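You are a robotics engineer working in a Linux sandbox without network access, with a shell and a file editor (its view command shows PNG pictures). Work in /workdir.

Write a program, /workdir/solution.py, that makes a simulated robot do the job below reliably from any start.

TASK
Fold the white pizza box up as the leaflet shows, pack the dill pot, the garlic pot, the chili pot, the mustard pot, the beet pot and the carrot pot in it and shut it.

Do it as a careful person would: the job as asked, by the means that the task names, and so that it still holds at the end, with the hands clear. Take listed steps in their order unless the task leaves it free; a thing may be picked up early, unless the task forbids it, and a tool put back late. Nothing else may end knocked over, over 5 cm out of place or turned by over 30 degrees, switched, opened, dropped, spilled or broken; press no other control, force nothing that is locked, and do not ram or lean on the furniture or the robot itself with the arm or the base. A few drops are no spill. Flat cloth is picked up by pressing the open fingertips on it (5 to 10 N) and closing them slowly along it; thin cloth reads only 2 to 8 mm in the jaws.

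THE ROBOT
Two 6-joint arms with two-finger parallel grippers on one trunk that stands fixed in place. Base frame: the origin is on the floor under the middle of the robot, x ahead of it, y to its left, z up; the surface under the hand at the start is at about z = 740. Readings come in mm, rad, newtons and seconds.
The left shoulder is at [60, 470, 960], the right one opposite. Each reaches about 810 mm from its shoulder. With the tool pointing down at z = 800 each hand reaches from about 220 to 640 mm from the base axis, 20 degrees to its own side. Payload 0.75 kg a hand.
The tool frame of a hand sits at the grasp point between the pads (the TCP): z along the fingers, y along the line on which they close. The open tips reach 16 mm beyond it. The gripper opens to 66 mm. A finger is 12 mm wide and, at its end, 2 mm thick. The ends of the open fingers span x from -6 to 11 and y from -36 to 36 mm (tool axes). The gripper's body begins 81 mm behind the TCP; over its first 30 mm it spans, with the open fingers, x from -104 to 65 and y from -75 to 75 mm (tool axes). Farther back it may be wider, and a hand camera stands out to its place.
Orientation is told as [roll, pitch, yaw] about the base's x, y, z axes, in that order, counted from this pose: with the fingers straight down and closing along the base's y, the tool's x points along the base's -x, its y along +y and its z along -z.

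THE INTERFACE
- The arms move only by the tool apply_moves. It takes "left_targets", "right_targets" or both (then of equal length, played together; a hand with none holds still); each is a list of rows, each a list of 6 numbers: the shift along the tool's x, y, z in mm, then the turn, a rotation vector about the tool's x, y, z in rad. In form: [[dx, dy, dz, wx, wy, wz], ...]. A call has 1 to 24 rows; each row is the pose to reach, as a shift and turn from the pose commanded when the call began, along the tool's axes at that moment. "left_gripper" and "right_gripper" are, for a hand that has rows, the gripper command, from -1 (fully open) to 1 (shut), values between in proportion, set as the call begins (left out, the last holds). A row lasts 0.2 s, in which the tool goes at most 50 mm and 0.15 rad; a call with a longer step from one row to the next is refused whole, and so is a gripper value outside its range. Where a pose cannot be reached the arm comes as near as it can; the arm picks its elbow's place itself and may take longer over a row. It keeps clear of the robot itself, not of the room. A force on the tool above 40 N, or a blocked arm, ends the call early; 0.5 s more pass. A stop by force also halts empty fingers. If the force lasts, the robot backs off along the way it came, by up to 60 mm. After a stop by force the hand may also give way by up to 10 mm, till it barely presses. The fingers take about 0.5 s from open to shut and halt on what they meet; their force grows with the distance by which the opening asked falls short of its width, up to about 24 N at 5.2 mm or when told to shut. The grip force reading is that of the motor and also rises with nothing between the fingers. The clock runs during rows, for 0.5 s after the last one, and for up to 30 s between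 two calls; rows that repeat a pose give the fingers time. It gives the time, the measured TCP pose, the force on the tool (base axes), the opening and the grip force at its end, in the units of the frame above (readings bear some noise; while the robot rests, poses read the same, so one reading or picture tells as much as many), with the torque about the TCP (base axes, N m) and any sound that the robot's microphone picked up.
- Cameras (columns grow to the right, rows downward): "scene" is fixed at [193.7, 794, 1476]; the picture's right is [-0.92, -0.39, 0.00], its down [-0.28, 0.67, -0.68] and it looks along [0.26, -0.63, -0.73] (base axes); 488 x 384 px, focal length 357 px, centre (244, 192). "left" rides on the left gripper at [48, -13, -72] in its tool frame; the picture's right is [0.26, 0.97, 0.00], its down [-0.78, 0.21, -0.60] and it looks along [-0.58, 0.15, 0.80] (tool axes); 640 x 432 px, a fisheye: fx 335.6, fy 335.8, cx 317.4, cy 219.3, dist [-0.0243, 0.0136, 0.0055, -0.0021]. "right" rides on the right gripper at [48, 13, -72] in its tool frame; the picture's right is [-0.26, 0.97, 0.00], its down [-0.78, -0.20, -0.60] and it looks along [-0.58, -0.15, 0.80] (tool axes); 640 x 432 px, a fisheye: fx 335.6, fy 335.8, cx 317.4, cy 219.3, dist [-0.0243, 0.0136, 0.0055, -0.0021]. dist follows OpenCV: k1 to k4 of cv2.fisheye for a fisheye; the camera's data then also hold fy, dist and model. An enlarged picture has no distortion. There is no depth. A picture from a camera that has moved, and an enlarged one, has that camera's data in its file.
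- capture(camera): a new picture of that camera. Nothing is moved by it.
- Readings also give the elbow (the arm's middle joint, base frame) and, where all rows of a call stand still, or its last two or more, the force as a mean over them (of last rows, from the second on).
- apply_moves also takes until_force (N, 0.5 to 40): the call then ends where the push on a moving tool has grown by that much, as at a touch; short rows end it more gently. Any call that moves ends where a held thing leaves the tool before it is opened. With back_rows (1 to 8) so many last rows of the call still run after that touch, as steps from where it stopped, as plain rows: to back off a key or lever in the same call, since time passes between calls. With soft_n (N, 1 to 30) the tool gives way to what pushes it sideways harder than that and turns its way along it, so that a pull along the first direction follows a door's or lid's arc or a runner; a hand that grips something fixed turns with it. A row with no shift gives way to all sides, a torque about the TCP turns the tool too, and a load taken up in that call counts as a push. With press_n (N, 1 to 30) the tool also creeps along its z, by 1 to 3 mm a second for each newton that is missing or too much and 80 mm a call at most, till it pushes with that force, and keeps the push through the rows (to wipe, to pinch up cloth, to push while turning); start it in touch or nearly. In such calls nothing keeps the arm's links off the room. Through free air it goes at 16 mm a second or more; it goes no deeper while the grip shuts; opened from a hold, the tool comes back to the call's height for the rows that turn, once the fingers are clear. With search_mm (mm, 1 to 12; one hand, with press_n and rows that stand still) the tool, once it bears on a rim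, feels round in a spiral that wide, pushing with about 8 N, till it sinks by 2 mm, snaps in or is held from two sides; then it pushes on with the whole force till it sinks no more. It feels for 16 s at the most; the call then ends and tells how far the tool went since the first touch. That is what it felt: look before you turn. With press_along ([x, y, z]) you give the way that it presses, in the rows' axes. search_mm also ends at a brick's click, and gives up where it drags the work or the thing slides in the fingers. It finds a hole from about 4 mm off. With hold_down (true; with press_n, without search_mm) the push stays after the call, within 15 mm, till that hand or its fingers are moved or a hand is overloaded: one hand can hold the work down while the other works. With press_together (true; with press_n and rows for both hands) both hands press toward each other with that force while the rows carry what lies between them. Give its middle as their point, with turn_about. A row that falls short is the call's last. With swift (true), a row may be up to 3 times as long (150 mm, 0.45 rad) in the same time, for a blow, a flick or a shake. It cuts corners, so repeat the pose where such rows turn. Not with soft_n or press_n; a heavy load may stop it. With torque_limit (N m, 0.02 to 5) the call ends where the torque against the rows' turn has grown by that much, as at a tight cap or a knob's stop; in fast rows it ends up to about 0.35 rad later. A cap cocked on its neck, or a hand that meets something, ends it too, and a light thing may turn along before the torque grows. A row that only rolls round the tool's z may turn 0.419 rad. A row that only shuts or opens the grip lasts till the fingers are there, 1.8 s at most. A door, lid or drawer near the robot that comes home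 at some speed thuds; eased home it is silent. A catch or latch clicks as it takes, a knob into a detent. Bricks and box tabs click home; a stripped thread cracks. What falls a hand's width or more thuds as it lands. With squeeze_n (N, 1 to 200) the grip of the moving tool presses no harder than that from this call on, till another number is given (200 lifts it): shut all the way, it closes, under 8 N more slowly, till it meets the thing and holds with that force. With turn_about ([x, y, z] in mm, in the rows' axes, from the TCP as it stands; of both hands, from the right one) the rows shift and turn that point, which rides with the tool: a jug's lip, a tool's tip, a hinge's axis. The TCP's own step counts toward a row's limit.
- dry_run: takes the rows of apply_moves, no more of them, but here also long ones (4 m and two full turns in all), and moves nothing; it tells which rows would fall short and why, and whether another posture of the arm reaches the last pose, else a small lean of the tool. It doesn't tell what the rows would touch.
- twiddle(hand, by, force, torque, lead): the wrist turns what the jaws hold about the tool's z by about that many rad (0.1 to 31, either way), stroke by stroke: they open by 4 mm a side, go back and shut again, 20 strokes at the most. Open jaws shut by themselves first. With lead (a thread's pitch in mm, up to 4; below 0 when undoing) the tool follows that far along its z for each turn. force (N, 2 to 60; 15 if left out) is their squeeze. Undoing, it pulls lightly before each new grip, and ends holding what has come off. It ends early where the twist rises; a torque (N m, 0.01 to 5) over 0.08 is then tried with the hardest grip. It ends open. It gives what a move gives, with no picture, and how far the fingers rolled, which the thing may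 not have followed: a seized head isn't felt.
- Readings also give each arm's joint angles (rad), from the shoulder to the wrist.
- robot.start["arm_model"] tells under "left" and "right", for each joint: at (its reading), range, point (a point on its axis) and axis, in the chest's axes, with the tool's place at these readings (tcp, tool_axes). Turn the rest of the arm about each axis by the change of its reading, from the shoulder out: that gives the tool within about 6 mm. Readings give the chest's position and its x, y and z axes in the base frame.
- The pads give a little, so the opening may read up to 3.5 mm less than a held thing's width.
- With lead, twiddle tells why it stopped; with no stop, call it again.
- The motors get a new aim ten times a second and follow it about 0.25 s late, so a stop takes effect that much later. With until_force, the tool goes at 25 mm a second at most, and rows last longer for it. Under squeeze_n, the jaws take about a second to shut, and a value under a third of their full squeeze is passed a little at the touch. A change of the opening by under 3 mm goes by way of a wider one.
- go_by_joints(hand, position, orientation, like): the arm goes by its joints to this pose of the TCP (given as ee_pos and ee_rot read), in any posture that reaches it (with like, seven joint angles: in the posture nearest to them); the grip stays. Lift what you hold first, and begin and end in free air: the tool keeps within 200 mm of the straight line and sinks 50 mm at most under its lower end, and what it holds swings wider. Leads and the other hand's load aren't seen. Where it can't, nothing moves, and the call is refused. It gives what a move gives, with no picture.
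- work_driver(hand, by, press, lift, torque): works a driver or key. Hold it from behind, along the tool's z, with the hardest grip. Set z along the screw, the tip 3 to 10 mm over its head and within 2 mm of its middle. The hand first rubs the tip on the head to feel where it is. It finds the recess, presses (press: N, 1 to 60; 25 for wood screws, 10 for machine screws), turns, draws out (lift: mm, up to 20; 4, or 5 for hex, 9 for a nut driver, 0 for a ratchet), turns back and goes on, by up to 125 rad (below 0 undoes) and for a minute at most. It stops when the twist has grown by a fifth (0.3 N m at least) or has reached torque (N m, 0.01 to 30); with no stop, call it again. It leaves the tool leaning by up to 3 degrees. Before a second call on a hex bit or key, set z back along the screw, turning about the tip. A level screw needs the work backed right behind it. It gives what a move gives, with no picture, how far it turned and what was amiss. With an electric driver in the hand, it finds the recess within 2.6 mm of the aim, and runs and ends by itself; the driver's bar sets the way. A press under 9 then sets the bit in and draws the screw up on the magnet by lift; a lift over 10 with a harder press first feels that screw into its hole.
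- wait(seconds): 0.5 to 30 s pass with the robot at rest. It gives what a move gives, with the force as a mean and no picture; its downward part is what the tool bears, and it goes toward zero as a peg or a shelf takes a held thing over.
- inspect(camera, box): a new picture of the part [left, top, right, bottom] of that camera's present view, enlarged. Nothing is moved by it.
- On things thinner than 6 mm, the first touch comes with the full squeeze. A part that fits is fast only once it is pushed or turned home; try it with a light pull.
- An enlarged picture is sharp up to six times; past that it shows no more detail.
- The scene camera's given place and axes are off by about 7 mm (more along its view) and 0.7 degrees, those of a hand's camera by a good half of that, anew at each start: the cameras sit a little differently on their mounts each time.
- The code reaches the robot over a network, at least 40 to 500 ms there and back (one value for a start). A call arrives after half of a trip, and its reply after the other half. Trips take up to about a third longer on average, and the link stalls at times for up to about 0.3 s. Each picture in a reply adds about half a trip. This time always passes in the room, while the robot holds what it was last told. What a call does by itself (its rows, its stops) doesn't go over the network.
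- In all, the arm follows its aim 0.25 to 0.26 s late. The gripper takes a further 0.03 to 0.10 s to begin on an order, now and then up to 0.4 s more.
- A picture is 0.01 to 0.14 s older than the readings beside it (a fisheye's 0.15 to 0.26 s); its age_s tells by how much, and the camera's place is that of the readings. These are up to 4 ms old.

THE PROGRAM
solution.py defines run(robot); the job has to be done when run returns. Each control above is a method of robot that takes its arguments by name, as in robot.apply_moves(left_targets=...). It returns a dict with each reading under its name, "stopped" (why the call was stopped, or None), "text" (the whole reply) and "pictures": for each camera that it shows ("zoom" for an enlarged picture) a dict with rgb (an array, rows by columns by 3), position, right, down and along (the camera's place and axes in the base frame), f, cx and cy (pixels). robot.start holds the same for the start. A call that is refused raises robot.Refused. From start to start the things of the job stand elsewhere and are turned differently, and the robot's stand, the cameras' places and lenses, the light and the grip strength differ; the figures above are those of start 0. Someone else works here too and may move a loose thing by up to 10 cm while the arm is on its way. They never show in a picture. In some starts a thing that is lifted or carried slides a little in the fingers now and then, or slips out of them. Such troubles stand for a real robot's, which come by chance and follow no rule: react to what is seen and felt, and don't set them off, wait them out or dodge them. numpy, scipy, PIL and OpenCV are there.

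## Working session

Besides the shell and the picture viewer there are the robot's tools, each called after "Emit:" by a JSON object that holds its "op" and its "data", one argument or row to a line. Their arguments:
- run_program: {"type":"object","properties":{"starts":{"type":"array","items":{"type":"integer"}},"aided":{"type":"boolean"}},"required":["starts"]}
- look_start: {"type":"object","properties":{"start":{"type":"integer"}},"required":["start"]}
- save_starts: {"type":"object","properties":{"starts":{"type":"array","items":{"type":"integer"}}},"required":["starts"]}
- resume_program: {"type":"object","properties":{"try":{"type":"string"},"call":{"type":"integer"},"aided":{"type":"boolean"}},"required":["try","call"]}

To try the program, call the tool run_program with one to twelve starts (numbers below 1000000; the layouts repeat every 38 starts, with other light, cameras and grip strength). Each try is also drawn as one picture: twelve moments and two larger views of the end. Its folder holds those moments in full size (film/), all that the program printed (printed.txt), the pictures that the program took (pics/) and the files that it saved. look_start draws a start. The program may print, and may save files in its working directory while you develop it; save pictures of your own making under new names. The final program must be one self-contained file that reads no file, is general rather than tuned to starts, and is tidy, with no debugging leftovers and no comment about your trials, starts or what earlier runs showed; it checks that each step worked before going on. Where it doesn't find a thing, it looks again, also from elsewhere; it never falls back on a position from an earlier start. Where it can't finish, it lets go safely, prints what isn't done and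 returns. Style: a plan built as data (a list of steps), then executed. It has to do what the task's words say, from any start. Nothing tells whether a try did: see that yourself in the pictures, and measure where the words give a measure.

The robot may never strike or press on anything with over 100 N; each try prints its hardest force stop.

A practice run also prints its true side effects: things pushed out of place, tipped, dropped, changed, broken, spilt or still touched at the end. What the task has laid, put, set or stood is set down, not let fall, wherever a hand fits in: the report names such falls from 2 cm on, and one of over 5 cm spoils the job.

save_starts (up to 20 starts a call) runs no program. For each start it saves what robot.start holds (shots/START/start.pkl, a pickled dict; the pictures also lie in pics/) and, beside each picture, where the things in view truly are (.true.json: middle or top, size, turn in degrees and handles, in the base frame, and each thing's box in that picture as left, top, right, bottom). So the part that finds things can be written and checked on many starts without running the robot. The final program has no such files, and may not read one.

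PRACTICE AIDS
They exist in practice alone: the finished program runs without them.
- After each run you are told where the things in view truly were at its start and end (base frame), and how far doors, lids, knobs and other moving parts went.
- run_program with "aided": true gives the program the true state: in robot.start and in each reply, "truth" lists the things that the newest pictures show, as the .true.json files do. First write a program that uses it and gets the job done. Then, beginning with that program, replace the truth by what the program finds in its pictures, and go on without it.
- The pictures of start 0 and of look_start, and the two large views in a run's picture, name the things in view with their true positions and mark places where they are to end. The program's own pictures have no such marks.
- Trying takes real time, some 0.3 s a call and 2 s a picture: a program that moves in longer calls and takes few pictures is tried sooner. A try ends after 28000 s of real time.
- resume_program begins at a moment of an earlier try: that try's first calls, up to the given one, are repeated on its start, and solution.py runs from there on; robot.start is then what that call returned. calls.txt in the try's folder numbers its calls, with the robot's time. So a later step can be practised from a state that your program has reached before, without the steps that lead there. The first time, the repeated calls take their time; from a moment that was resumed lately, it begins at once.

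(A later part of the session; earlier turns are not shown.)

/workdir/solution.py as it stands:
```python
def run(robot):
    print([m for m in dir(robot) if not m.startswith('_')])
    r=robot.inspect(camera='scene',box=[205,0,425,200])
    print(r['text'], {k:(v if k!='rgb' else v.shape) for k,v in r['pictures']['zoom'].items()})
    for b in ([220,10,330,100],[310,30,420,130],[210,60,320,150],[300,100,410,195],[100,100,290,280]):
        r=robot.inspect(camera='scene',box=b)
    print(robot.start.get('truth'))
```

```bash
cd /workdir; ls -R runs/003_start3; head -c 900 runs/003_start3/printed.txt; cat runs/003_start3/calls.txt; python3 -c "
from PIL import Image
import glob
for f in sorted(glob.glob('runs/003_start3/pics/*.png')): print(f,Image.open(f).size)"
```

```text
runs/003_start3:
calls.txt
film
film.png
pics
printed.txt
solution.py

runs/003_start3/film:
00_0s.png
01_0s.png
02_0s.png
03_0s.png
04_0s.png
05_0s.png
06_1s.png
07_1s.png
08_1s.png
09_1s.png
10_1s.png
11_1s.png

runs/003_start3/pics:
000_left.json
000_left.png
000_right.json
000_right.png
000_scene.json
000_scene.png
001_zoom.json
001_zoom.png
002_zoom.json
002_zoom.png
003_zoom.json
003_zoom.png
004_zoom.json
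004_zoom.png
005_zoom.json
005_zoom.png
006_zoom.json
006_zoom.png
['Refused', 'start']
1.92 times; it has an f, cx and cy of its own {'position': array([-100.8, -454.2, 1456.3]), 'right': array([ 0.7423, -0.6701,  0.    ]), 'down': array([-0.4295, -0.4758, -0.7675]), 'along': array([ 0.5143,  0.5697, -0.641 ]), 'f': 1012.8, 'cx': 107.7, 'cy': 368.6, 'age_s': 0.096, 'rgb': (384, 488, 3)}
[{'name': 'white pizza box', 'centre': [389.0, 238.0, 741.0], 'size': [173.0, 183.0, 3.0], 'yaw': -17.0, 'tilt': 0, 'foot_top_z': [740.0, 743.0]}, {'name': 'dill pot', 'centre': [342.0, -158.0, 752.0], 'size': [42.0, 42.0, 25.0], 'yaw': 105.0, 'tilt': 0, 'foot_top_z': [740.0, 765.0]}, {'name': 'white pizza box inside', 'top': [389.0, 239.0, 743.0], 'size': [146.0, 146.0], 'yaw': -17.0}, {'name': 'garlic pot', 'centre': [525.0, -147.0, 752.0], 'size': [42.0, 42.0, 25.0], 'yaw': 70.0, 'tilt': 0, 'foot_top_z': [740.0, 765.0]}, {'name': 'chili pot', 'centre': [346.0, -62.0,1 0.1 s inspect
2 0.3 s inspect
3 0.6 s inspect
4 0.8 s inspect
5 1.0 s inspect
6 1.3 s inspect
runs/003_start3/pics/000_left.png (640, 432)
runs/003_start3/pics/000_right.png (640, 432)
runs/003_start3/pics/000_scene.png (488, 384)
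runs/003_start3/pics/001_zoom.png (488, 384)
runs/003_start3/pics/002_zoom.png (488, 384)
runs/003_start3/pics/003_zoom.png (488, 384)
runs/003_start3/pics/004_zoom.png (488, 384)
runs/003_start3/pics/005_zoom.png (488, 384)
runs/003_start3/pics/006_zoom.png (488, 384)
```

```bash
cd /workdir; cat > mont.py <<'E'
import sys
from PIL import Image, ImageDraw
def mont(files,out,cols=3,scale=1.0,crop=None):
    ims=[Image.open(f).convert('RGB') for f in files]
    if crop: ims=[i.crop(crop) for i in ims]
    w=int(max(i.size[0] for i in ims)*scale);h=int(max(i.size[1] for i in ims)*scale)
    rows=(len(ims)+cols-1)//cols
    M=Image.new('RGB',(w*min(cols,len(ims)),h*rows))
    for k,(i,f) in enumerate(zip(ims,files)):
        i=i.resize((int(i.size[0]*scale),int(i.size[1]*scale)),Image.LANCZOS)
        ImageDraw.Draw(i).text((3,3),f.split('/')[-1],fill=(0,255,0))
        M.paste(i,(w*(k%cols),h*(k//cols)))
    M.save(out)
if __name__=='__main__':
    mont(sys.argv[4:],sys.argv[1],int(sys.argv[2]),float(sys.argv[3]))
E
python3 mont.py v/a.png 3 1.2 runs/003_start3/pics/00[1-6]_zoom.png
```

```text
(no output)
```

View /workdir/v/a.png

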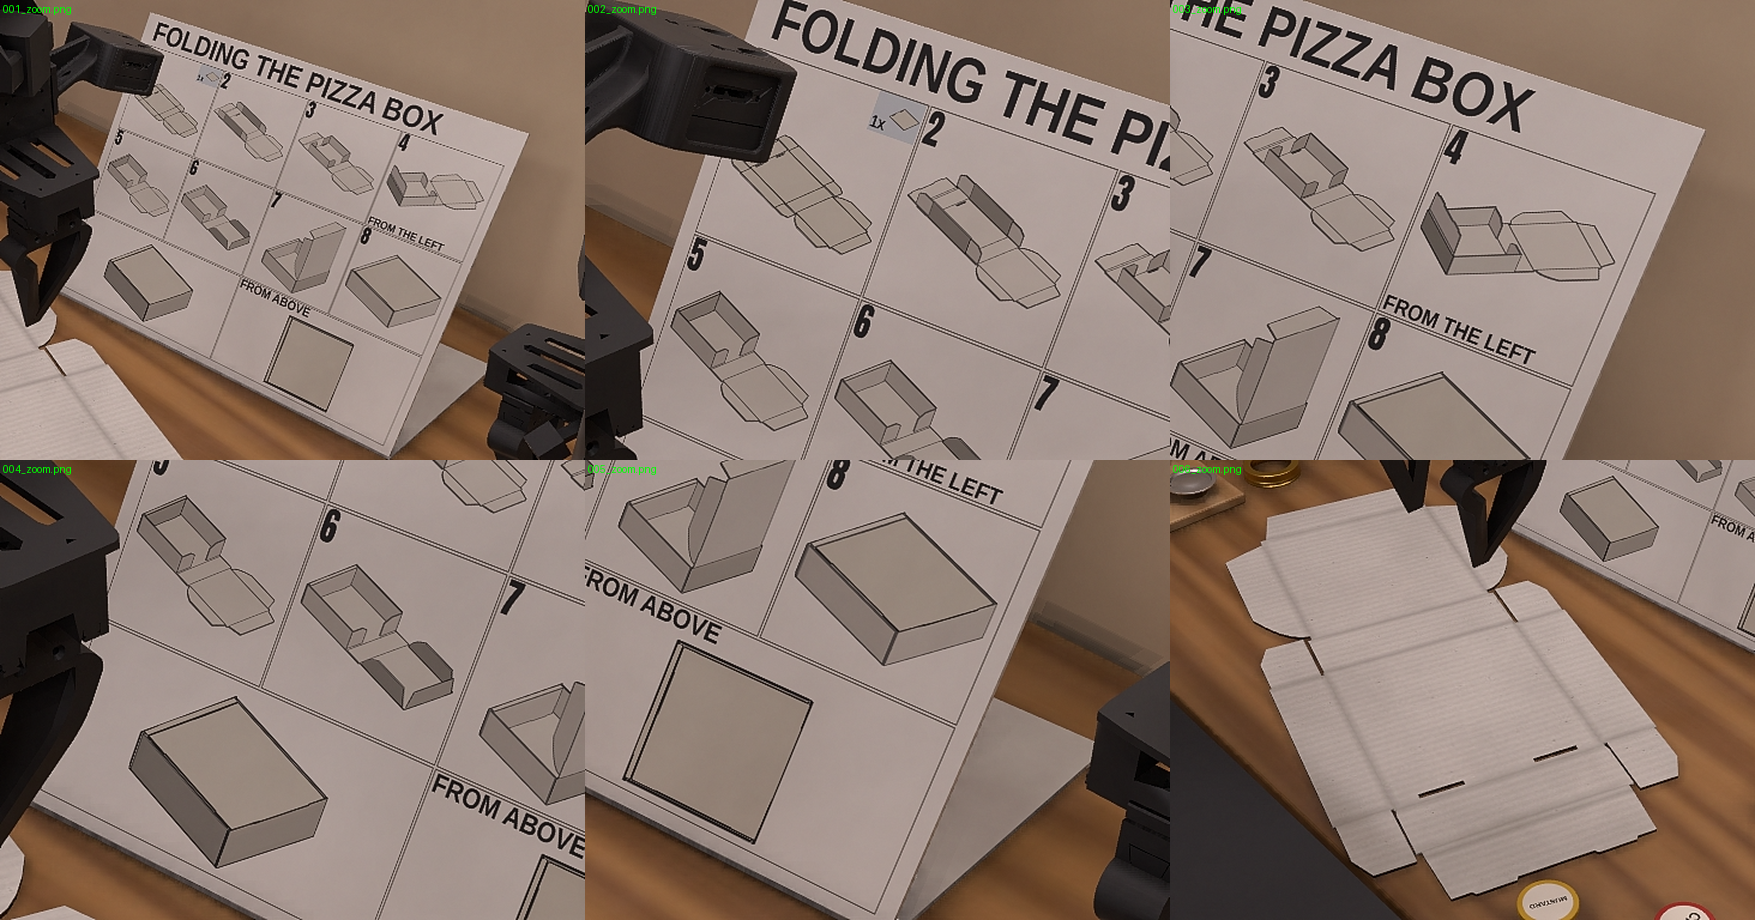

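```bash
cd /workdir; cat > geo.py <<'E'
import json,pickle,glob,collections
import numpy as np
P=collections.defaultdict(lambda:collections.defaultdict(list))
for s in range(38):
    T={}
    for c in ['scene','left','right']:
        for t in json.load(open(f'shots/{s}/pics/000_{c}.true.json'))['things']: T[t['name']]=t
    b=T['white pizza box']; c=np.array(b['centre']); 
    ax=[t for t in T.values() if 'axis' in t]
    a=np.radians(b['yaw'])
    R=np.array([[np.cos(a),-np.sin(a),0],[np.sin(a),np.cos(a),0],[0,0,1]])
    for n,t in T.items():
        if 'pizza' in n:
            for k in ['centre','pivot','top']:
                if k in t: P[n][k].append(R.T@(np.array(t[k])-c))
            if 'handles' in t: P[n]['h'].append(R.T@(np.array(t['handles'][0])-c))
            if 'axis' in t: P[n]['axis'].append(R.T@np.array(t['axis'])); P[n]['so'].append(t['shut_open'])
for n in P:
    print(n,{k:(np.round(np.mean(v,0),1).tolist()) for k,v in P[n].items()},len(P[n]['centre']), np.round(np.std(P[n].get('pivot',[[0,0,0]]),0),1))
E
python3 geo.py
```

```text
white pizza box {'centre': [0.0, 0.0, 0.0]} 38 [0. 0. 0.]
white pizza box inside {'top': [-0.0, 1.7, 2.0]} 0 [0. 0. 0.]
white pizza box left side {'centre': [-110.8, -0.0, 0.0], 'pivot': [-86.5, 0.0, 0.0], 'axis': [0.0, 1.0, 0.0], 'so': [90.0, 0.0]} 37 [0.5 0.6 0. ]
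white pizza box left front ear {'centre': [-110.5, -117.5, 0.0], 'pivot': [-111.2, -88.3, 0.0], 'h': [-100.7, -140.3, 0.0], 'axis': [-1.0, -0.0, 0.0], 'so': [90.0, 0.0]} 36 [0.7 0.8 0. ]
white pizza box front wall {'centre': [0.0, -115.9, 0.0], 'pivot': [-0.0, -91.7, 0.0], 'axis': [-1.0, 0.0, 0.0], 'so': [90.0, 0.0]} 37 [0.7 0.4 0. ]
white pizza box wall top {'centre': [0.0, -143.2, 0.0], 'pivot': [0.1, -139.6, 0.0], 'axis': [-1.0, -0.0, 0.0], 'so': [90.0, 0.0]} 33 [0.8 0.4 0. ]
white pizza box inner wall {'centre': [0.2, -170.1, 0.0], 'pivot': [0.2, -146.4, 0.0], 'h': [0.1, -185.7, 0.0], 'axis': [-1.0, 0.0, 0.0], 'so': [90.0, 0.0]} 28 [1.  0.3 0. ]
white pizza box left back ear {'centre': [-110.6, 115.2, 0.0], 'pivot': [-111.3, 88.2, 0.0], 'h': [-100.9, 135.8, 0.0], 'axis': [1.0, -0.0, 0.0], 'so': [90.0, 0.0]} 24 [0.7 0.7 0. ]
white pizza box back wall {'centre': [0.0, 115.8, 0.0], 'pivot': [-0.0, 91.6, 0.0], 'axis': [1.0, -0.0, 0.0], 'so': [90.0, 0.0]} 23 [0.7 0.5 0. ]
white pizza box right side {'centre': [110.7, -0.1, 0.0], 'pivot': [86.5, -0.1, 0.0], 'axis': [0.0, -1.0, 0.0], 'so': [90.0, 0.0]} 18 [0.4 0.5 0. ]
white pizza box right front ear {'centre': [110.6, -117.3, 0.0], 'pivot': [111.4, -88.1, 0.0], 'h': [106.5, -140.1, 0.0], 'axis': [-1.0, -0.0, 0.0], 'so': [90.0, 0.0]} 11 [0.7 0.6 0. ]
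white pizza box right back ear {'centre': [110.5, 115.0, 0.0], 'pivot': [111.3, 87.9, 0.0], 'h': [106.6, 135.1, 0.0], 'axis': [1.0, -0.0, 0.0], 'so': [90.0, 0.0]} 3 [0.4 0.5 0. ]
white pizza box lid {'centre': [0.2, 226.9, 0.0], 'pivot': [0.4, 140.1, 0.0], 'axis': [1.0, -0.0, 0.0], 'so': [90.0, 0.0]} 1 [0. 0. 0.]
```

```bash
cd /workdir; which gcc g++ cc; python3 -c "import mujoco" ; python3 -c "import matplotlib; print('mpl')"; cat > lib0.py <<'E'
import numpy as np, cv2, pickle
from scipy.spatial.transform import Rotation as Rot, Slerp
np.set_printoptions(precision=1,suppress=True,linewidth=200)
R0=np.diag([-1.,1,-1])
def rpy2R(r): return Rot.from_euler('xyz',r).as_matrix()@R0
def R2rpy(R): return Rot.from_matrix(R@R0).as_euler('xyz')
def rv(v): return Rot.from_rotvec(v).as_matrix()
def lv(R): return Rot.from_matrix(R).as_rotvec()
def Rz(d): return rv([0,0,np.radians(d)])
def Ry(d): return rv([0,np.radians(d),0])
def Rx(d): return rv([np.radians(d),0,0])
class Bot:
    def __init__(s,robot):
        s.r=robot; s.last=robot.start; s.n=0; s.T={}
        s.cmd={h:s.meas(h) for h in('left','right')}
        s.upd(robot.start)
    def upd(s,r):
        for t in r.get('truth') or []: s.T[t['name'].replace('white pizza box','').strip() or 'box']=t
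    def meas(s,h): return np.array(s.last[h+'_ee_pos']),rpy2R(s.last[h+'_ee_rot'])
    def rows(s,h,way,n=None,step=40,ang=.13):
        p0,Ra=s.cmd[h]; out=[]; p,R=p0,Ra
        for q,Q in way:
            q=np.array(q,float); w=lv(R.T@Q)
            k=max(1,int(np.ceil(max(np.linalg.norm(q-p)/step,np.linalg.norm(w)/ang))))
            for i in range(1,k+1): out.append((p+(q-p)*i/k,R@rv(w*i/k)))
            p,R=q,Q
        return out
    def go(s,left=None,right=None,lg=None,rg=None,step=40,ang=.13,say=True,**kw):
        P={h:s.rows(h,w,step=step,ang=ang) for h,w in(('left',left),('right',right)) if w}
        n=max(len(v) for v in P.values())
        for h in P: P[h]+= [P[h][-1]]*(n-len(P[h]))
        for a in range(0,n,24):
            k=dict(kw)
            for h in P:
                p0,Ra=s.cmd[h]
                k[h+'_targets']=[list(map(float,np.r_[Ra.T@(p-p0),lv(Ra.T@R)])) for p,R in P[h][a:a+24]]
                g={'left':lg,'right':rg}[h]
                if g is not None: k[h+'_gripper']=g
            s.last=s.r.apply_moves(**k); s.n+=1; s.upd(s.last)
            for h in P: s.cmd[h]=P[h][a:a+24][-1]
            if s.last['stopped']:
                print('STOP',s.last['stopped'])
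                for h in P: s.cmd[h]=s.meas(h)
                break
        if say:
            for h in P: s.say(h)
        return s.last
    def say(s,h):
        p,R=s.meas(h); c,C=s.cmd[h]
        print(s.n,h[0],'p',p,'err',p-c,np.degrees(lv(R@C.T)),'F',np.array(s.last[h+'_contact_force']),'op',s.last[h+'_opening'],s.last.get('sound',''))
    def cap(s,c):
        r=s.r.capture(camera=c); s.n+=1; s.upd(r); return r['pictures'][c]
    def zoom(s,c,box):
        r=s.r.inspect(camera=c,box=[int(b) for b in box]); s.n+=1; s.upd(r); return r['pictures']['zoom']
    def zoom_at(s,p,half):
        c=s.r.start['pictures']['scene'] if 'scene' in s.r.start.get('pictures',{}) else s.sc
        d=np.array(p)-c['position']; z=d@c['along']
        u=c['cx']+c['f']*(d@c['right'])/z; v=c['cy']+c['f']*(d@c['down'])/z; k=half*c['f']/z
        return s.zoom('scene',[max(0,u-k*1.27),max(0,v-k),min(488,u+k*1.27),min(384,v+k)])
    def ang(s):
        b=s.T['box']
        print('   box',b['centre'],b['yaw'],b['tilt'],{k:t['now'] for k,t in s.T.items() if 'now' in t and abs(t['now'])>0.4})
    def frame(s):
        b=s.T['box']; return np.array([b['centre'][0],b['centre'][1],740.]),Rz(b['yaw'])
E
cat > e1.py <<'E'
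def run(robot):
    B=Bot(robot)
    c,Q=B.frame()
    r=B.go(right=[([350,-350,1050],R0)],left=[(c+[30,130,260],R0)])
    print(r['text']); print(r.keys(), r['pictures'].keys())
    for dy in (130,-60,280):
        B.go(left=[(c+[0,dy,230],Ry(25)@R0)])
        B.cap('left')
        B.zoom('left',[120,0,520,270])
    p=np.array([400,0,850.])
    for yaw in (0,45,90,-45):
      for g in (-1,1):
        B.go(left=[(p,Rz(yaw)@R0)]*3,lg=g)
        B.zoom_at(p+[0,0,50],90)
    B.cap('left')
    for z in (800,770,760,755,750,745,740):
        B.go(left=[([300,-120,z],R0)]*1)
E
cat lib0.py e1.py > solution.py
```

```text
which: no gcc in (/usr/local/sbin:/usr/local/bin:/usr/sbin:/usr/bin:/sbin:/bin)
which: no g++ in (/usr/local/sbin:/usr/local/bin:/usr/sbin:/usr/bin:/sbin:/bin)
which: no cc in (/usr/local/sbin:/usr/local/bin:/usr/sbin:/usr/bin:/sbin:/bin)
Traceback (most recent call last):
  File "<string>", line 1, in <module>
    import matplotlib; print('mpl')
    ^^^^^^^^^^^^^^^^^
ModuleNotFoundError: No module named 'matplotlib'
```

Emit:
{"op": "run_program", "data": {
  "starts": [11],
  "aided": true
}}

```text
start 11: the program ran to its end; ended at 45 s after 34 calls; force stops 0; side effects: none; picture: runs/004_start11/film.png
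truly, at the start (base frame, mm): white pizza box middle [379.0, 112.0, 741.0], turned -3.0 degrees; dill pot middle [406.0, -206.0, 752.0], turned -114.0 degrees; white pizza box inside top [379.0, 114.0, 743.0], turned -3.0 degrees; garlic pot middle [335.0, -279.0, 752.0], turned -87.0 degrees; chili pot middle [409.0, -115.0, 752.0], turned -159.0 degrees; mustard pot middle [610.0, -90.0, 752.0], turned 152.0 degrees; beet pot middle [566.0, -219.0, 752.0], turned 67.0 degrees; carrot pot middle [335.0, -207.0, 752.0], turned 177.0 degrees; white pizza box front wall middle [374.0, -4.0, 741.0], turned to -0.0 degrees (shut 90.0, open 0.0); white pizza box wall top middle [373.0, -31.0, 741.0], turned to -0.0 degrees (shut 90.0, open 0.0); white pizza box left front ear middle [264.0, 0.0, 741.0], turned to -0.0 degrees (shut 90.0, open 0.0); white pizza box inner wall middle [372.0, -58.0, 741.0], turned to 0.0 degrees (shut 90.0, open 0.0); white pizza box left side middle [269.0, 117.0, 741.0], turned to 0.0 degrees (shut 90.0, open 0.0); white pizza box right front ear middle [484.0, -10.0, 741.0], turned to -0.0 degrees (shut 90.0, open 0.0); wiper cage middle [340.0, -390.0, 768.0], turned -70.0 degrees; white pizza box right side middle [490.0, 107.0, 741.0], turned to 0.0 degrees (shut 90.0, open 0.0)
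truly, at the end (base frame, mm): white pizza box middle [379.0, 112.0, 741.0], turned -3.0 degrees; dill pot middle [406.0, -206.0, 752.0], turned -114.0 degrees; white pizza box inside top [379.0, 114.0, 743.0], turned -3.0 degrees; garlic pot middle [335.0, -279.0, 752.0], turned -87.0 degrees; chili pot middle [409.0, -115.0, 752.0], turned -159.0 degrees; mustard pot middle [610.0, -90.0, 752.0], turned 152.0 degrees; beet pot middle [566.0, -219.0, 752.0], turned 67.0 degrees; carrot pot middle [335.0, -207.0, 752.0], turned 177.0 degrees; white pizza box inner wall middle [372.0, -58.0, 741.0], turned to 0.0 degrees (shut 90.0, open 0.0); white pizza box wall top middle [373.0, -31.0, 741.0], turned to -0.0 degrees (shut 90.0, open 0.0); white pizza box front wall middle [374.0, -4.0, 741.0], turned to -0.0 degrees (shut 90.0, open 0.0); white pizza box left front ear middle [264.0, 0.0, 741.0], turned to -0.0 degrees (shut 90.0, open 0.0); white pizza box right front ear middle [484.0, -10.0, 741.0], turned to -0.0 degrees (shut 90.0, open 0.0); white pizza box left side middle [269.0, 117.0, 741.0], turned to 0.0 degrees (shut 90.0, open 0.0); white pizza box right side middle [490.0, 107.0, 741.0], turned to 0.0 degrees (shut 90.0, open 0.0); wiper cage middle [340.0, -390.0, 768.0], turned -70.0 degrees
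truly, parts that move: white pizza box front wall turns from 90 (shut) to 0 (open) degrees: -0 at the start, -0 to -0 on the way, -0 at the end; white pizza box wall top turns from 90 (shut) to 0 (open) degrees: -0 at the start, -0 to -0 on the way, -0 at the end; white pizza box left front ear turns from 90 (shut) to 0 (open) degrees: -0 at the start, -0 to -0 on the way, -0 at the end; white pizza box inner wall turns from 90 (shut) to 0 (open) degrees: 0 at the start, 0 to 0 on the way, 0 at the end; white pizza box left side turns from 90 (shut) to 0 (open) degrees: 0 at the start, 0 to 0 on the way, 0 at the end; white pizza box right front ear turns from 90 (shut) to 0 (open) degrees: -0 at the start, -0 to -0 on the way, -0 at the end; white pizza box right side turns from 90 (shut) to 0 (open) degrees: 0 at the start, 0 to 0 on the way, 0 at the end; white pizza box back wall turns from 90 (shut) to 0 (open) degrees: -0 at the start, -0 to -0 on the way, -0 at the end
es: [0.391, -0.138, 0.0, 1.763, 0.003, 1.524, 0.387]
right_elbow: [75.4, -462.8, 1266.0]
left joints allow a turn about the tool's z of: [3.491, -2.443]
right joints allow a turn about the tool's z of: [2.618, -3.316]
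chest position: [0.1, -0.1, 960.1]
chest axes: [[1.0, 0.0, 0.0], [0.0, 1.0, 0.0], [0.0, 0.0, 1.0]]
dict_keys(['stopped', 'text', 'clock', 'left_ee_pos', 'left_ee_rot', 'left_contact_force', 'left_wrist_torque', 'left_opening', 'left_gripper_force', 'left_joint angles', 'left_elbow', 'right_ee_pos', 'right_ee_rot', 'right_contact_force', 'right_wrist_torque', 'right_opening', 'right_gripper_force', 'right_joint angles', 'right_elbow', "left joints allow a turn about the tool's z of", "right joints allow a turn about the tool's z of", 'chest position', 'chest axes', 'truth', 'pictures']) dict_keys([])
2 l p [377.5 242.6 972.5] err [-1.5  0.6  2.5] [-0.1 -0.4  0. ] F [-3.1  0.8 -0.7] op 65.9 
5 l p [378.9  61.  971.2] err [-0.1  9.   1.2] [-0.2 -0.2 -0. ] F [-2.   3.6  0.4] op 65.9 
8 l p [379.4 400.2 965.5] err [ 0.4  8.2 -4.5] [-1.   0.6  0.3] F [ 4.3  0.1 -0.3] op 65.9 
11 l p [398.1   8.2 851.5] err [-1.9  8.2  1.5] [ 0.   0.1 -0.2] F [-3.3  4.9 -0.8] op 65.9 
13 l p [399.2   8.2 850.6] err [-0.8  8.2  0.6] [-0.1 -0.2 -0.2] F [-1.3  0.6 -0.5] op 0.1 
15 l p [399.7   8.5 850.2] err [-0.3  8.5  0.2] [-0.1 -0.2 -0.3] F [ 0.9 -1.9 -0.4] op 66.2 
17 l p [399.4   7.9 850.2] err [-0.6  7.9  0.2] [-0.2 -0.2 -0.1] F [ 0.8 -2.5  0.6] op 0.2 
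19 l p [399.1   8.5 851.5] err [-0.9  8.5  1.5] [ 0.1 -0.1 -0.4] F [-2.8  3.1  0. ] op 66.2 
21 l p [399.4   8.2 851. ] err [-0.6  8.2  1. ] [-0.  -0.1 -0.2] F [-2.2  2.5 -0.2] op 0.0 
23 l p [399.8   8.3 852.6] err [-0.2  8.3  2.6] [ 0.1 -0.1  0.1] F [-2.8  3.8  0. ] op 66.0 
25 l p [400.2   7.8 852.2] err [0.2 7.8 2.2] [-0.  -0.2  0.1] F [-1.2  1.8  0.5] op 0.2 
28 l p [333.4 -67.7 819.2] err [33.4 52.3 19.2] [ -0.   -0.2 -16.5] F [-1.3  2.6  0.2] op 0.2 
29 l p [333.9 -67.4 785.3] err [33.9 52.6 15.3] [ -0.   -0.2 -16.3] F [ 1.5 -2.8  0.4] op 0.2 
30 l p [333.8 -66.9 777.8] err [33.8 53.1 17.8] [ -0.2  -0.3 -16.3] F [ 0.5 -1.   1.1] op 0.2 
31 l p [334.7 -68.3 777.6] err [34.7 51.7 22.6] [ -0.6  -0.6 -16.3] F [ 0.6 -1.   0. ] op 0.2 
32 l p [334.4 -67.6 772.4] err [34.4 52.4 22.4] [ -0.6  -0.6 -16.3] F [1.1 1.  0.9] op 0.2 
33 l p [334.4 -67.6 768.1] err [34.4 52.4 23.1] [ -0.6  -0.6 -16.2] F [ 1.1 -0.4  1. ] op 0.2 
34 l p [334.7 -67.3 764.6] err [34.7 52.7 24.6] [ -0.7  -0.7 -16.2] F [-0.1 -1.4  1.9] op 0.2
```

```bash
cd /workdir; head -12 runs/004_start11/printed.txt; ls runs/004_start11/pics/*.png | xargs -n1 basename | tr '\n' ' '; python3 mont.py v/a.png 3 1 runs/004_start11/pics/00[1-6]_*.png;  python3 mont.py v/b.png 4 0.9 runs/004_start11/pics/00[7-9]_*.png runs/004_start11/pics/01[0-4]_*.png
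```

```text
1 l p [411.  241.3 996.1] err [ 2.  -0.7 -3.9] [0.2 0.8 0.3] F [ 3.5 -2.4  1.2] op 65.9 
1 r p [ 352.2 -348.9 1049.4] err [ 2.2  1.1 -0.6] [0.1 0.3 0.1] F [2.8 0.9 1. ] op 65.9 
clock: 1.9
left_ee_pos: [411.0, 241.3, 996.1]
left_ee_rot: [0.004, 0.014, 0.006]
left_contact_force: [3.5, -2.4, 1.2]
left_wrist_torque: [0.07, -0.01, 0.02]
left_opening: 65.9
left_gripper_force: 0.0
left_joint angles: [0.576, 0.223, 0.0, 1.492, 0.005, 1.44, 0.579]
left_elbow: [163.4, 402.0, 1239.8]
right_ee_pos: [352.2, -348.9, 1049.4]
000_left.png 000_right.png 000_scene.png 003_left.png 004_zoom.png 007_left.png 008_zoom.png 010_left.png 011_zoom.png 014_zoom.png 016_zoom.png 019_zoom.png 021_zoom.png 024_zoom.png 026_zoom.png 029_zoom.png 031_zoom.png 032_left.png 
```

View /workdir/v/a.png

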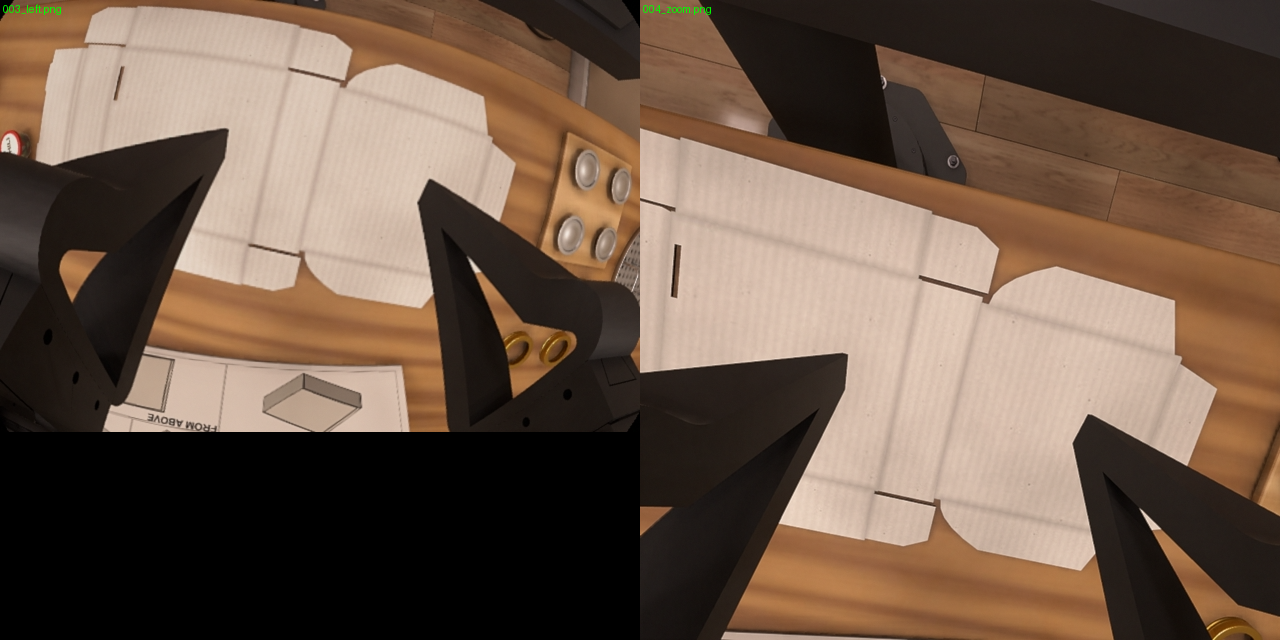

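View /workdir/v/b.png

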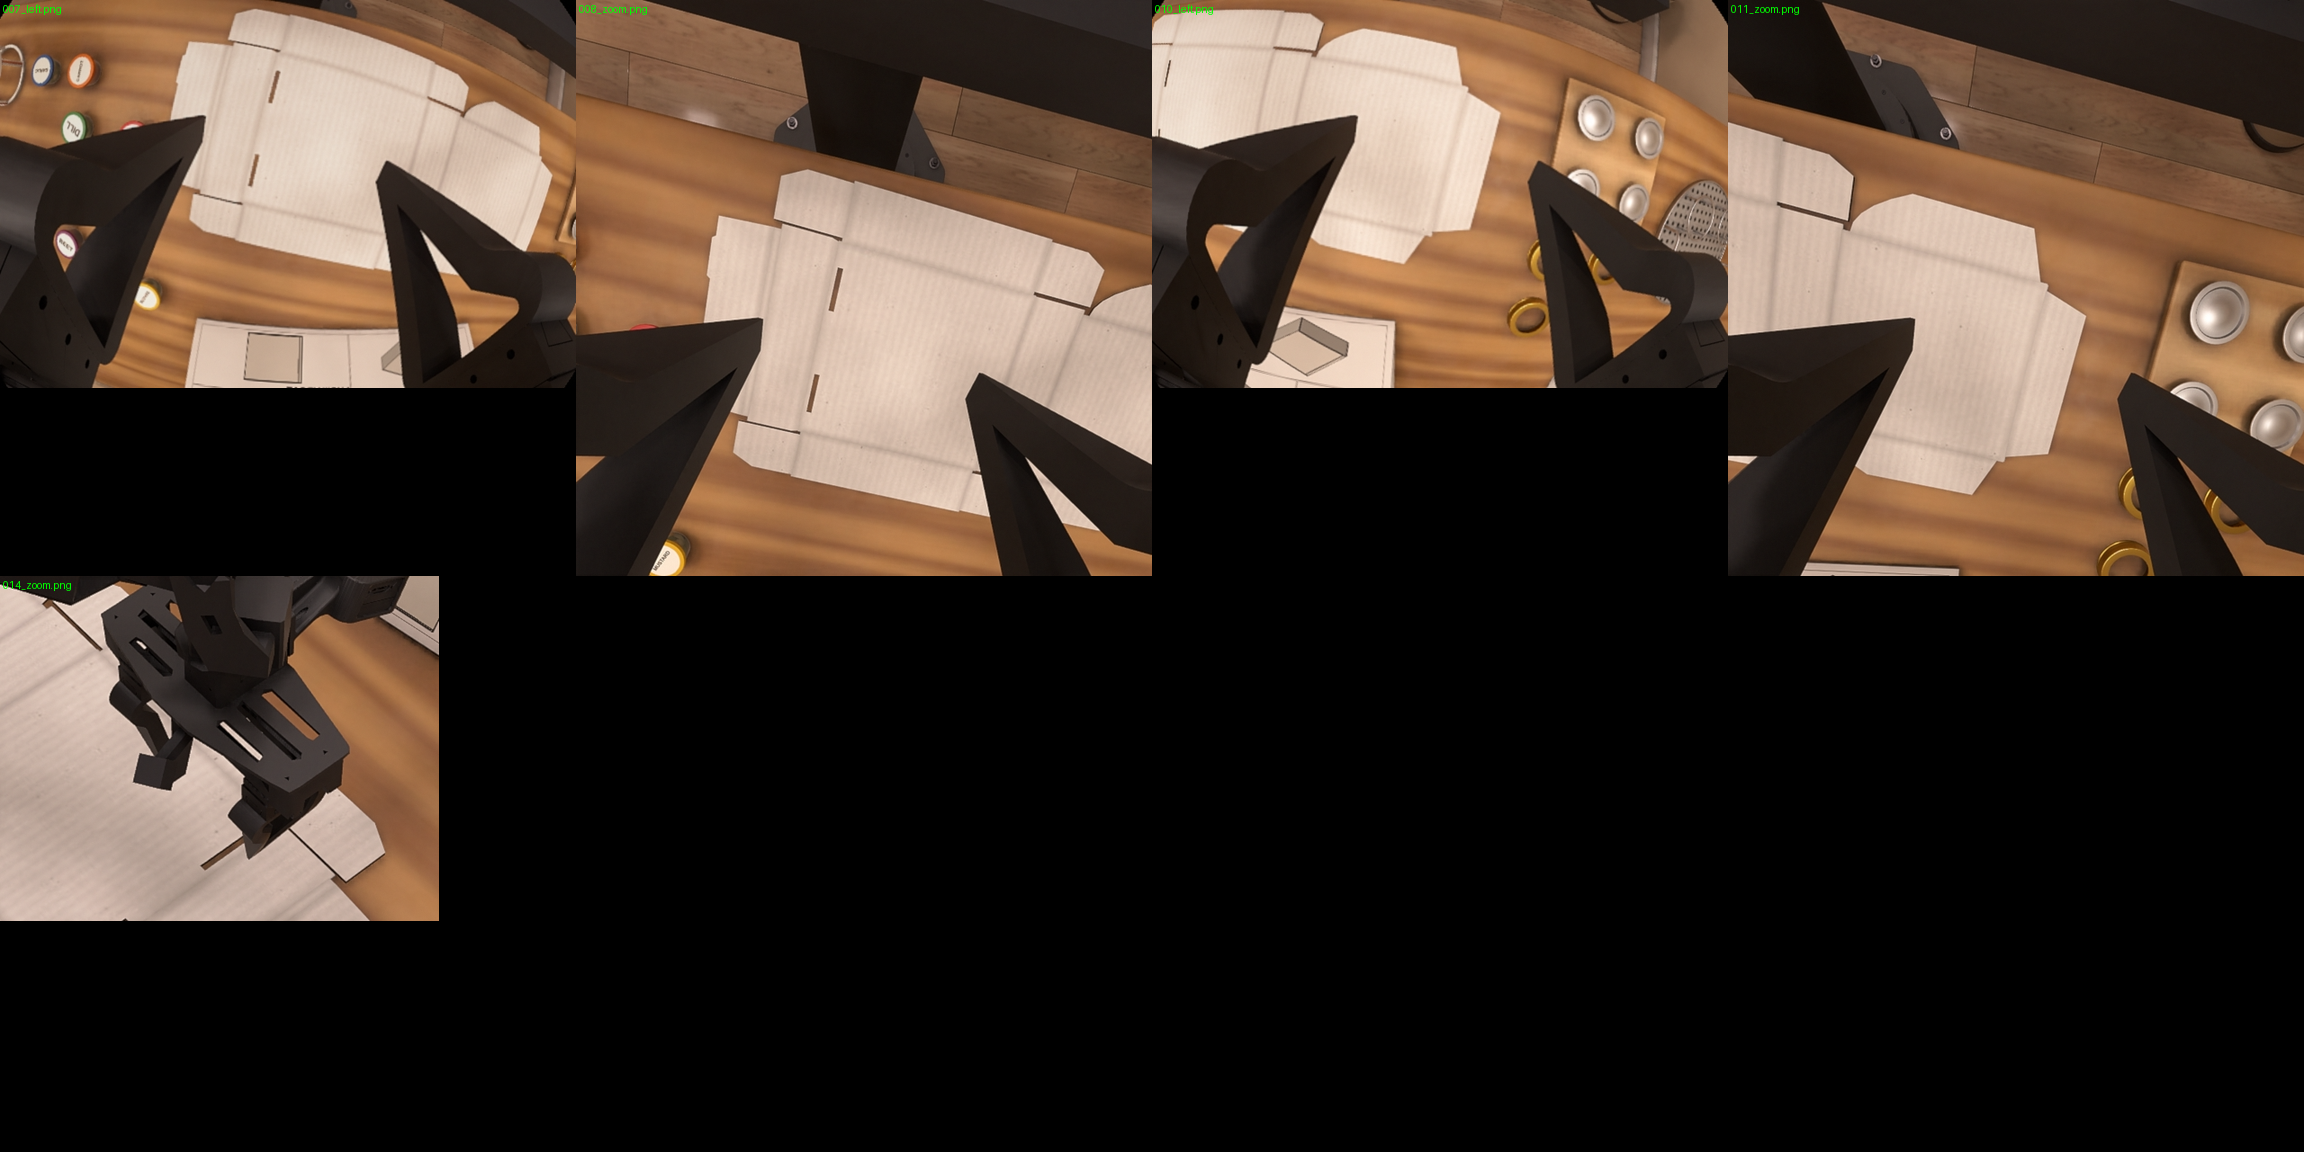

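```bash
cd /workdir; cat > rect.py <<'E'
import json,cv2,numpy as np
from lib0 import *
def load(f):
    c={k:(np.array(v) if isinstance(v,list) else v) for k,v in json.load(open(f+'.json')).items()}
    c['rgb']=cv2.imread(f+'.png')[:,:,::-1].copy(); return c
def proj(c,P):
    d=np.asarray(P,float)-c['position']; x,y,z=d@c['right'],d@c['down'],d@c['along']
    if c.get('model')=='fisheye':
        r=np.hypot(x,y)+1e-9; t=np.arctan2(r,z); k=c['dist']; t2=t*t
        td=t*(1+t2*(k[0]+t2*(k[1]+t2*(k[2]+t2*k[3]))))
        return np.stack([c['cx']+c['f']*td*x/r,c['cy']+c['fy']*td*y/r],-1)
    return np.stack([c['cx']+c['f']*x/z,c['cy']+c.get('fy',c['f'])*y/z],-1)
def rect(c,o,yaw,z=743,X=(-160,160),Y=(-210,380),s=2):
    xs=np.arange(X[0],X[1],1/s); ys=np.arange(Y[0],Y[1],1/s)
    gy,gx=np.meshgrid(ys,xs)
    P=np.stack([gx,gy,0*gx],-1)@Rz(yaw).T+[o[0],o[1],z]
    uv=proj(c,P).astype('f4')-.5
    return cv2.remap(c['rgb'],uv[...,0],uv[...,1],cv2.INTER_CUBIC)
if __name__=='__main__':
    a=rect(load('runs/003_start3/pics/006_zoom'),(389,238),-17,s=3)
    for v in range(-200,381,20):
        cv2.line(a,((v+210)*3,0),((v+210)*3,8),(0,255,0)); cv2.putText(a,str(v),((v+210)*3-12,20),0,.4,(0,255,0))
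    for v in range(-140,160,20):
        cv2.line(a,(0,(v+160)*3),(8,(v+160)*3),(0,255,0)); cv2.putText(a,str(v),(10,(v+160)*3+4),0,.4,(0,255,0))
    cv2.imwrite('v/a.png',a[:,:,::-1])
E
python3 rect.py; cat runs/004_start11/pics/004_zoom.json; python3 - <<'E'
import cv2,numpy as np
from rect import *
a=[rect(load('/workdir/runs/004_start11/pics/%s_zoom'%n),(379,112),-3,s=2) for n in('004','008','011')]
cv2.imwrite('/workdir/v/b.png',np.vstack([a[0],a[1]])[:,:,::-1])
E
```

```text
{"position": [364.5, 229.9, 1058.9], "right": [-0.2312, 0.9678, 0.0989], "down": [0.9544, 0.2059, 0.2161], "along": [0.1887, 0.1443, -0.9714], "f": 383.0, "cx": 314.2, "cy": 462.4, "age_s": 0.164}
```

View /workdir/v/a.png

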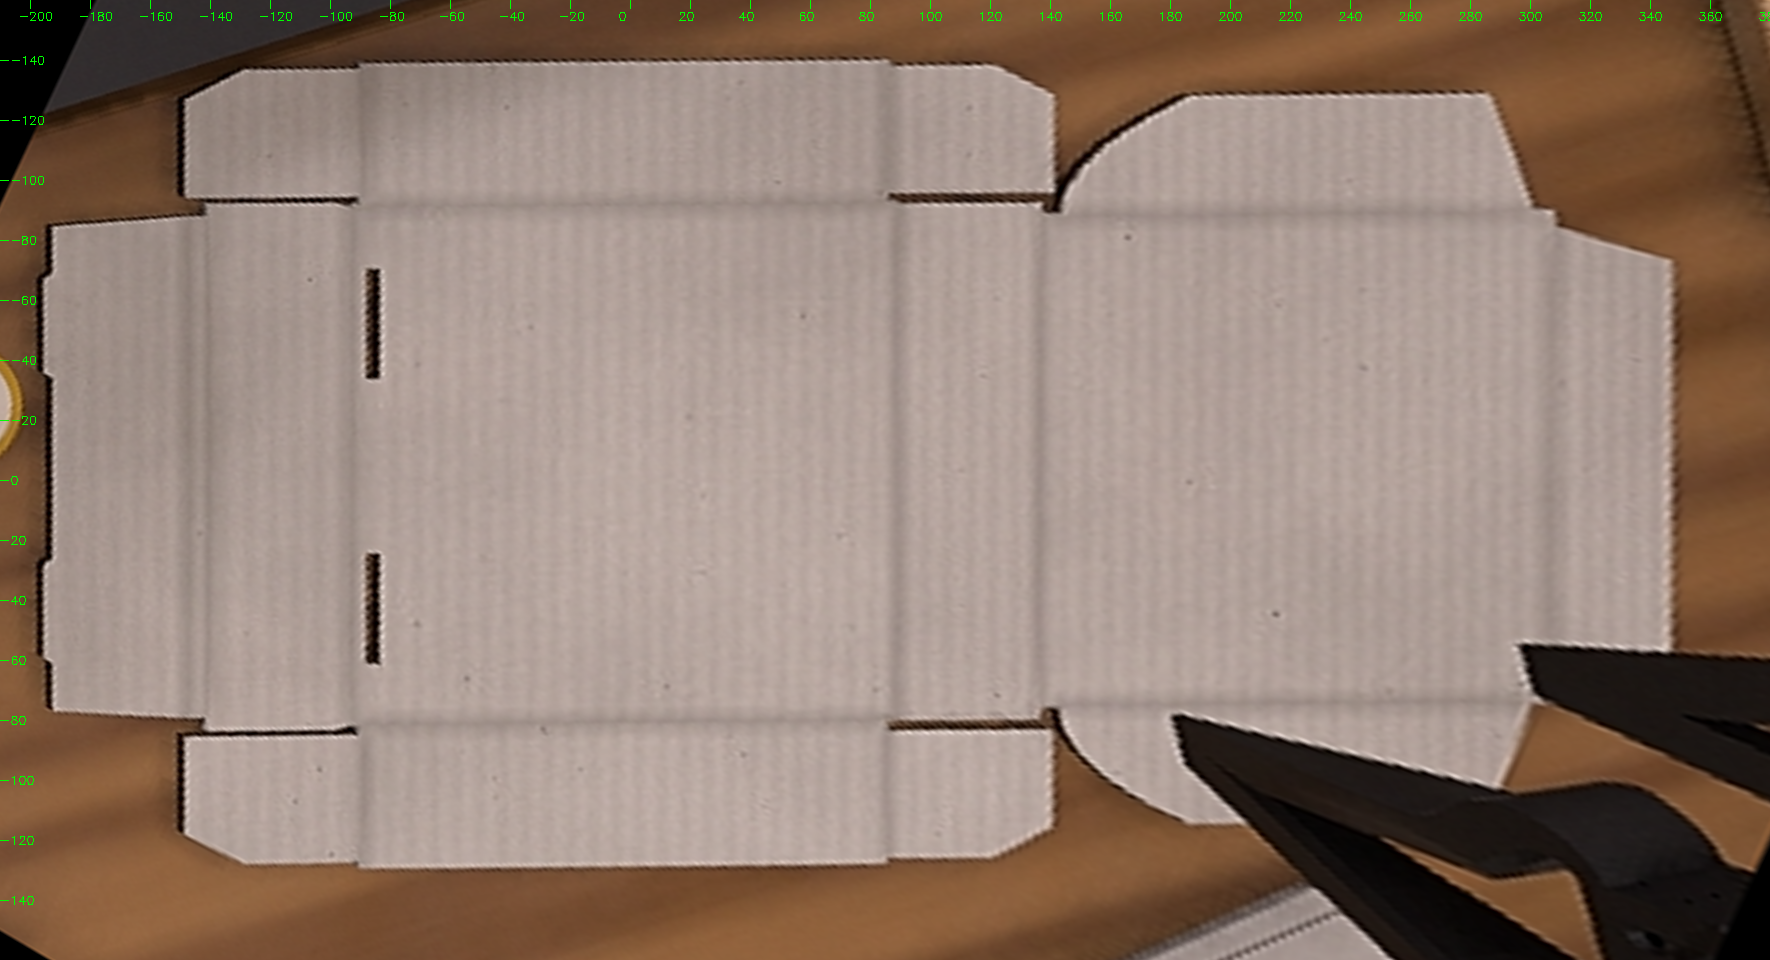

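```bash
cd /workdir; cat > e2.py <<'E'
def run(robot):
    B=Bot(robot)
    sc=robot.start['pictures']['scene']
    p=np.array([400,100,900.])
    B.go(right=[([350,-450,1050],R0)],left=[(p,R0)])
    v=p-sc['position']; v/=np.linalg.norm(v)
    # tool axis square to the view
    for name,zdir in (('a',np.cross(v,[0,0,1.])),):
        z=zdir/np.linalg.norm(zdir)
        z=z*np.sign(z[0])
        for spin in (0,90):
            x=np.cross(np.cross(z,-v),z); x/=np.linalg.norm(x)
            R=np.c_[x,np.cross(z,x),z]@Rz(spin)
            for g in (-1,1):
                B.go(left=[(p,R)]*4,lg=g)
                q,Q=B.meas('left')
                B.zoom_at(q-Q[:,2]*70,110)
                B.zoom_at(q-Q[:,2]*20,45)
E
cat lib0.py e2.py > solution.py
```

```text
(no output)
```

Emit:
{"op": "run_program", "data": {
  "starts": [11]
}}

```text
start 11: the program ran to its end; ended at 18 s after 13 calls; force stops 0; side effects: none; picture: runs/005_start11/film.png
truly, at the start (base frame, mm): white pizza box middle [379.0, 112.0, 741.0], turned -3.0 degrees; dill pot middle [406.0, -206.0, 752.0], turned -114.0 degrees; white pizza box inside top [379.0, 114.0, 743.0], turned -3.0 degrees; garlic pot middle [335.0, -279.0, 752.0], turned -87.0 degrees; chili pot middle [409.0, -115.0, 752.0], turned -159.0 degrees; mustard pot middle [610.0, -90.0, 752.0], turned 152.0 degrees; beet pot middle [566.0, -219.0, 752.0], turned 67.0 degrees; carrot pot middle [335.0, -207.0, 752.0], turned 177.0 degrees; white pizza box front wall middle [374.0, -4.0, 741.0], turned to -0.0 degrees (shut 90.0, open 0.0); white pizza box wall top middle [373.0, -31.0, 741.0], turned to -0.0 degrees (shut 90.0, open 0.0); white pizza box left front ear middle [264.0, 0.0, 741.0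], turned to -0.0 degrees (shut 90.0, open 0.0); white pizza box inner wall middle [372.0, -58.0, 741.0], turned to 0.0 degrees (shut 90.0, open 0.0); white pizza box left side middle [269.0, 117.0, 741.0], turned to 0.0 degrees (shut 90.0, open 0.0); white pizza box right front ear middle [484.0, -10.0, 741.0], turned to -0.0 degrees (shut 90.0, open 0.0); wiper cage middle [340.0, -390.0, 768.0], turned -70.0 degrees; white pizza box right side middle [490.0, 107.0, 741.0], turned to 0.0 degrees (shut 90.0, open 0.0)
truly, at the end (base frame, mm): white pizza box middle [379.0, 112.0, 741.0], turned -3.0 degrees; dill pot middle [406.0, -206.0, 752.0], turned -114.0 degrees; white pizza box inside top [379.0, 114.0, 743.0], turned -3.0 degrees; garlic pot middle [335.0, -279.0, 752.0], turned -87.0 degrees; chili pot middle [409.0, -115.0, 752.0], turned -159.0 degrees; mustard pot middle [610.0, -90.0, 752.0], turned 152.0 degrees; beet pot middle [566.0, -219.0, 752.0], turned 67.0 degrees; carrot pot middle [335.0, -207.0, 752.0], turned 177.0 degrees; white pizza box right side middle [490.0, 107.0, 741.0], turned to 0.0 degrees (shut 90.0, open 0.0); white pizza box front wall middle [374.0, -4.0, 741.0], turned to -0.0 degrees (shut 90.0, open 0.0); white pizza box back wall middle [384.0, 228.0, 741.0], turned to -0.0 degrees (shut 90.0, open 0.0); white pizza box left side middle [269.0, 117.0, 741.0], turned to 0.0 degrees (shut 90.0, open 0.0); white pizza box wall top middle [373.0, -31.0, 741.0], turned to -0.0 degrees (shut 90.0, open 0.0); white pizza box right front ear middle [484.0, -10.0, 741.0], turned to -0.0 degrees (shut 90.0, open 0.0); white pizza box right back ear middle [495.0, 222.0, 741.0], turned to 0.0 degrees (shut 90.0, open 0.0);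 white pizza box inner wall middle [372.0, -58.0, 741.0], turned to 0.0 degrees (shut 90.0, open 0.0)
truly, parts that move: white pizza box front wall turns from 90 (shut) to 0 (open) degrees: -0 at the start, -0 to -0 on the way, -0 at the end; white pizza box wall top turns from 90 (shut) to 0 (open) degrees: -0 at the start, -0 to -0 on the way, -0 at the end; white pizza box left front ear turns from 90 (shut) to 0 (open) degrees: -0 at the start, -0 to -0 on the way, -0 at the end; white pizza box inner wall turns from 90 (shut) to 0 (open) degrees: 0 at the start, 0 to 0 on the way, 0 at the end; white pizza box left side turns from 90 (shut) to 0 (open) degrees: 0 at the start, 0 to 0 on the way, 0 at the end; white pizza box right front ear turns from 90 (shut) to 0 (open) degrees: -0 at the start, -0 to -0 on the way, -0 at the end; white pizza box right side turns from 90 (shut) to 0 (open) degrees: 0 at the start, 0 to 0 on the way, 0 at the end; white pizza box back wall turns from 90 (shut) to 0 (open) degrees: -0 at the start, -0 to -0 on the way, -0 at the end
1 l p [401.4  99.2 898.6] err [ 1.4 -0.8 -1.4] [0.1 0.2 0.2] F [ 2.2 -2.6  0.9] op 65.9 
1 r p [ 352.8 -449.1 1047.8] err [ 2.8  0.9 -2.2] [ 0.3  0.1 -0. ] F [ 2.8 -0.4  0.9] op 65.9 
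2 l p [402.5  98.7 907.4] err [ 2.5 -1.3  7.4] [ 15.3  -0.2 -12.9] F [ 0.7 -1.4  1.4] op 65.9 
5 l p [402.2  98.9 906.7] err [ 2.2 -1.1  6.7] [ 15.3  -0.1 -12.8] F [ 1.1 -0.6  0.8] op 0.1 
8 l p [401.6  99.6 904.7] err [ 1.6 -0.4  4.7] [ 15.2   0.4 -12.8] F [ 1.4 -1.1  0.4] op 66.1 
11 l p [401.7  99.8 904.7] err [ 1.7 -0.2  4.7] [ 15.5   0.1 -12.8] F [-0.4 -0.1  0.9] op 0.1
```

```bash
cd /workdir; python3 mont.py v/a.png 4 0.9 runs/005_start11/pics/*_zoom.png
```

```text
(no output)
```

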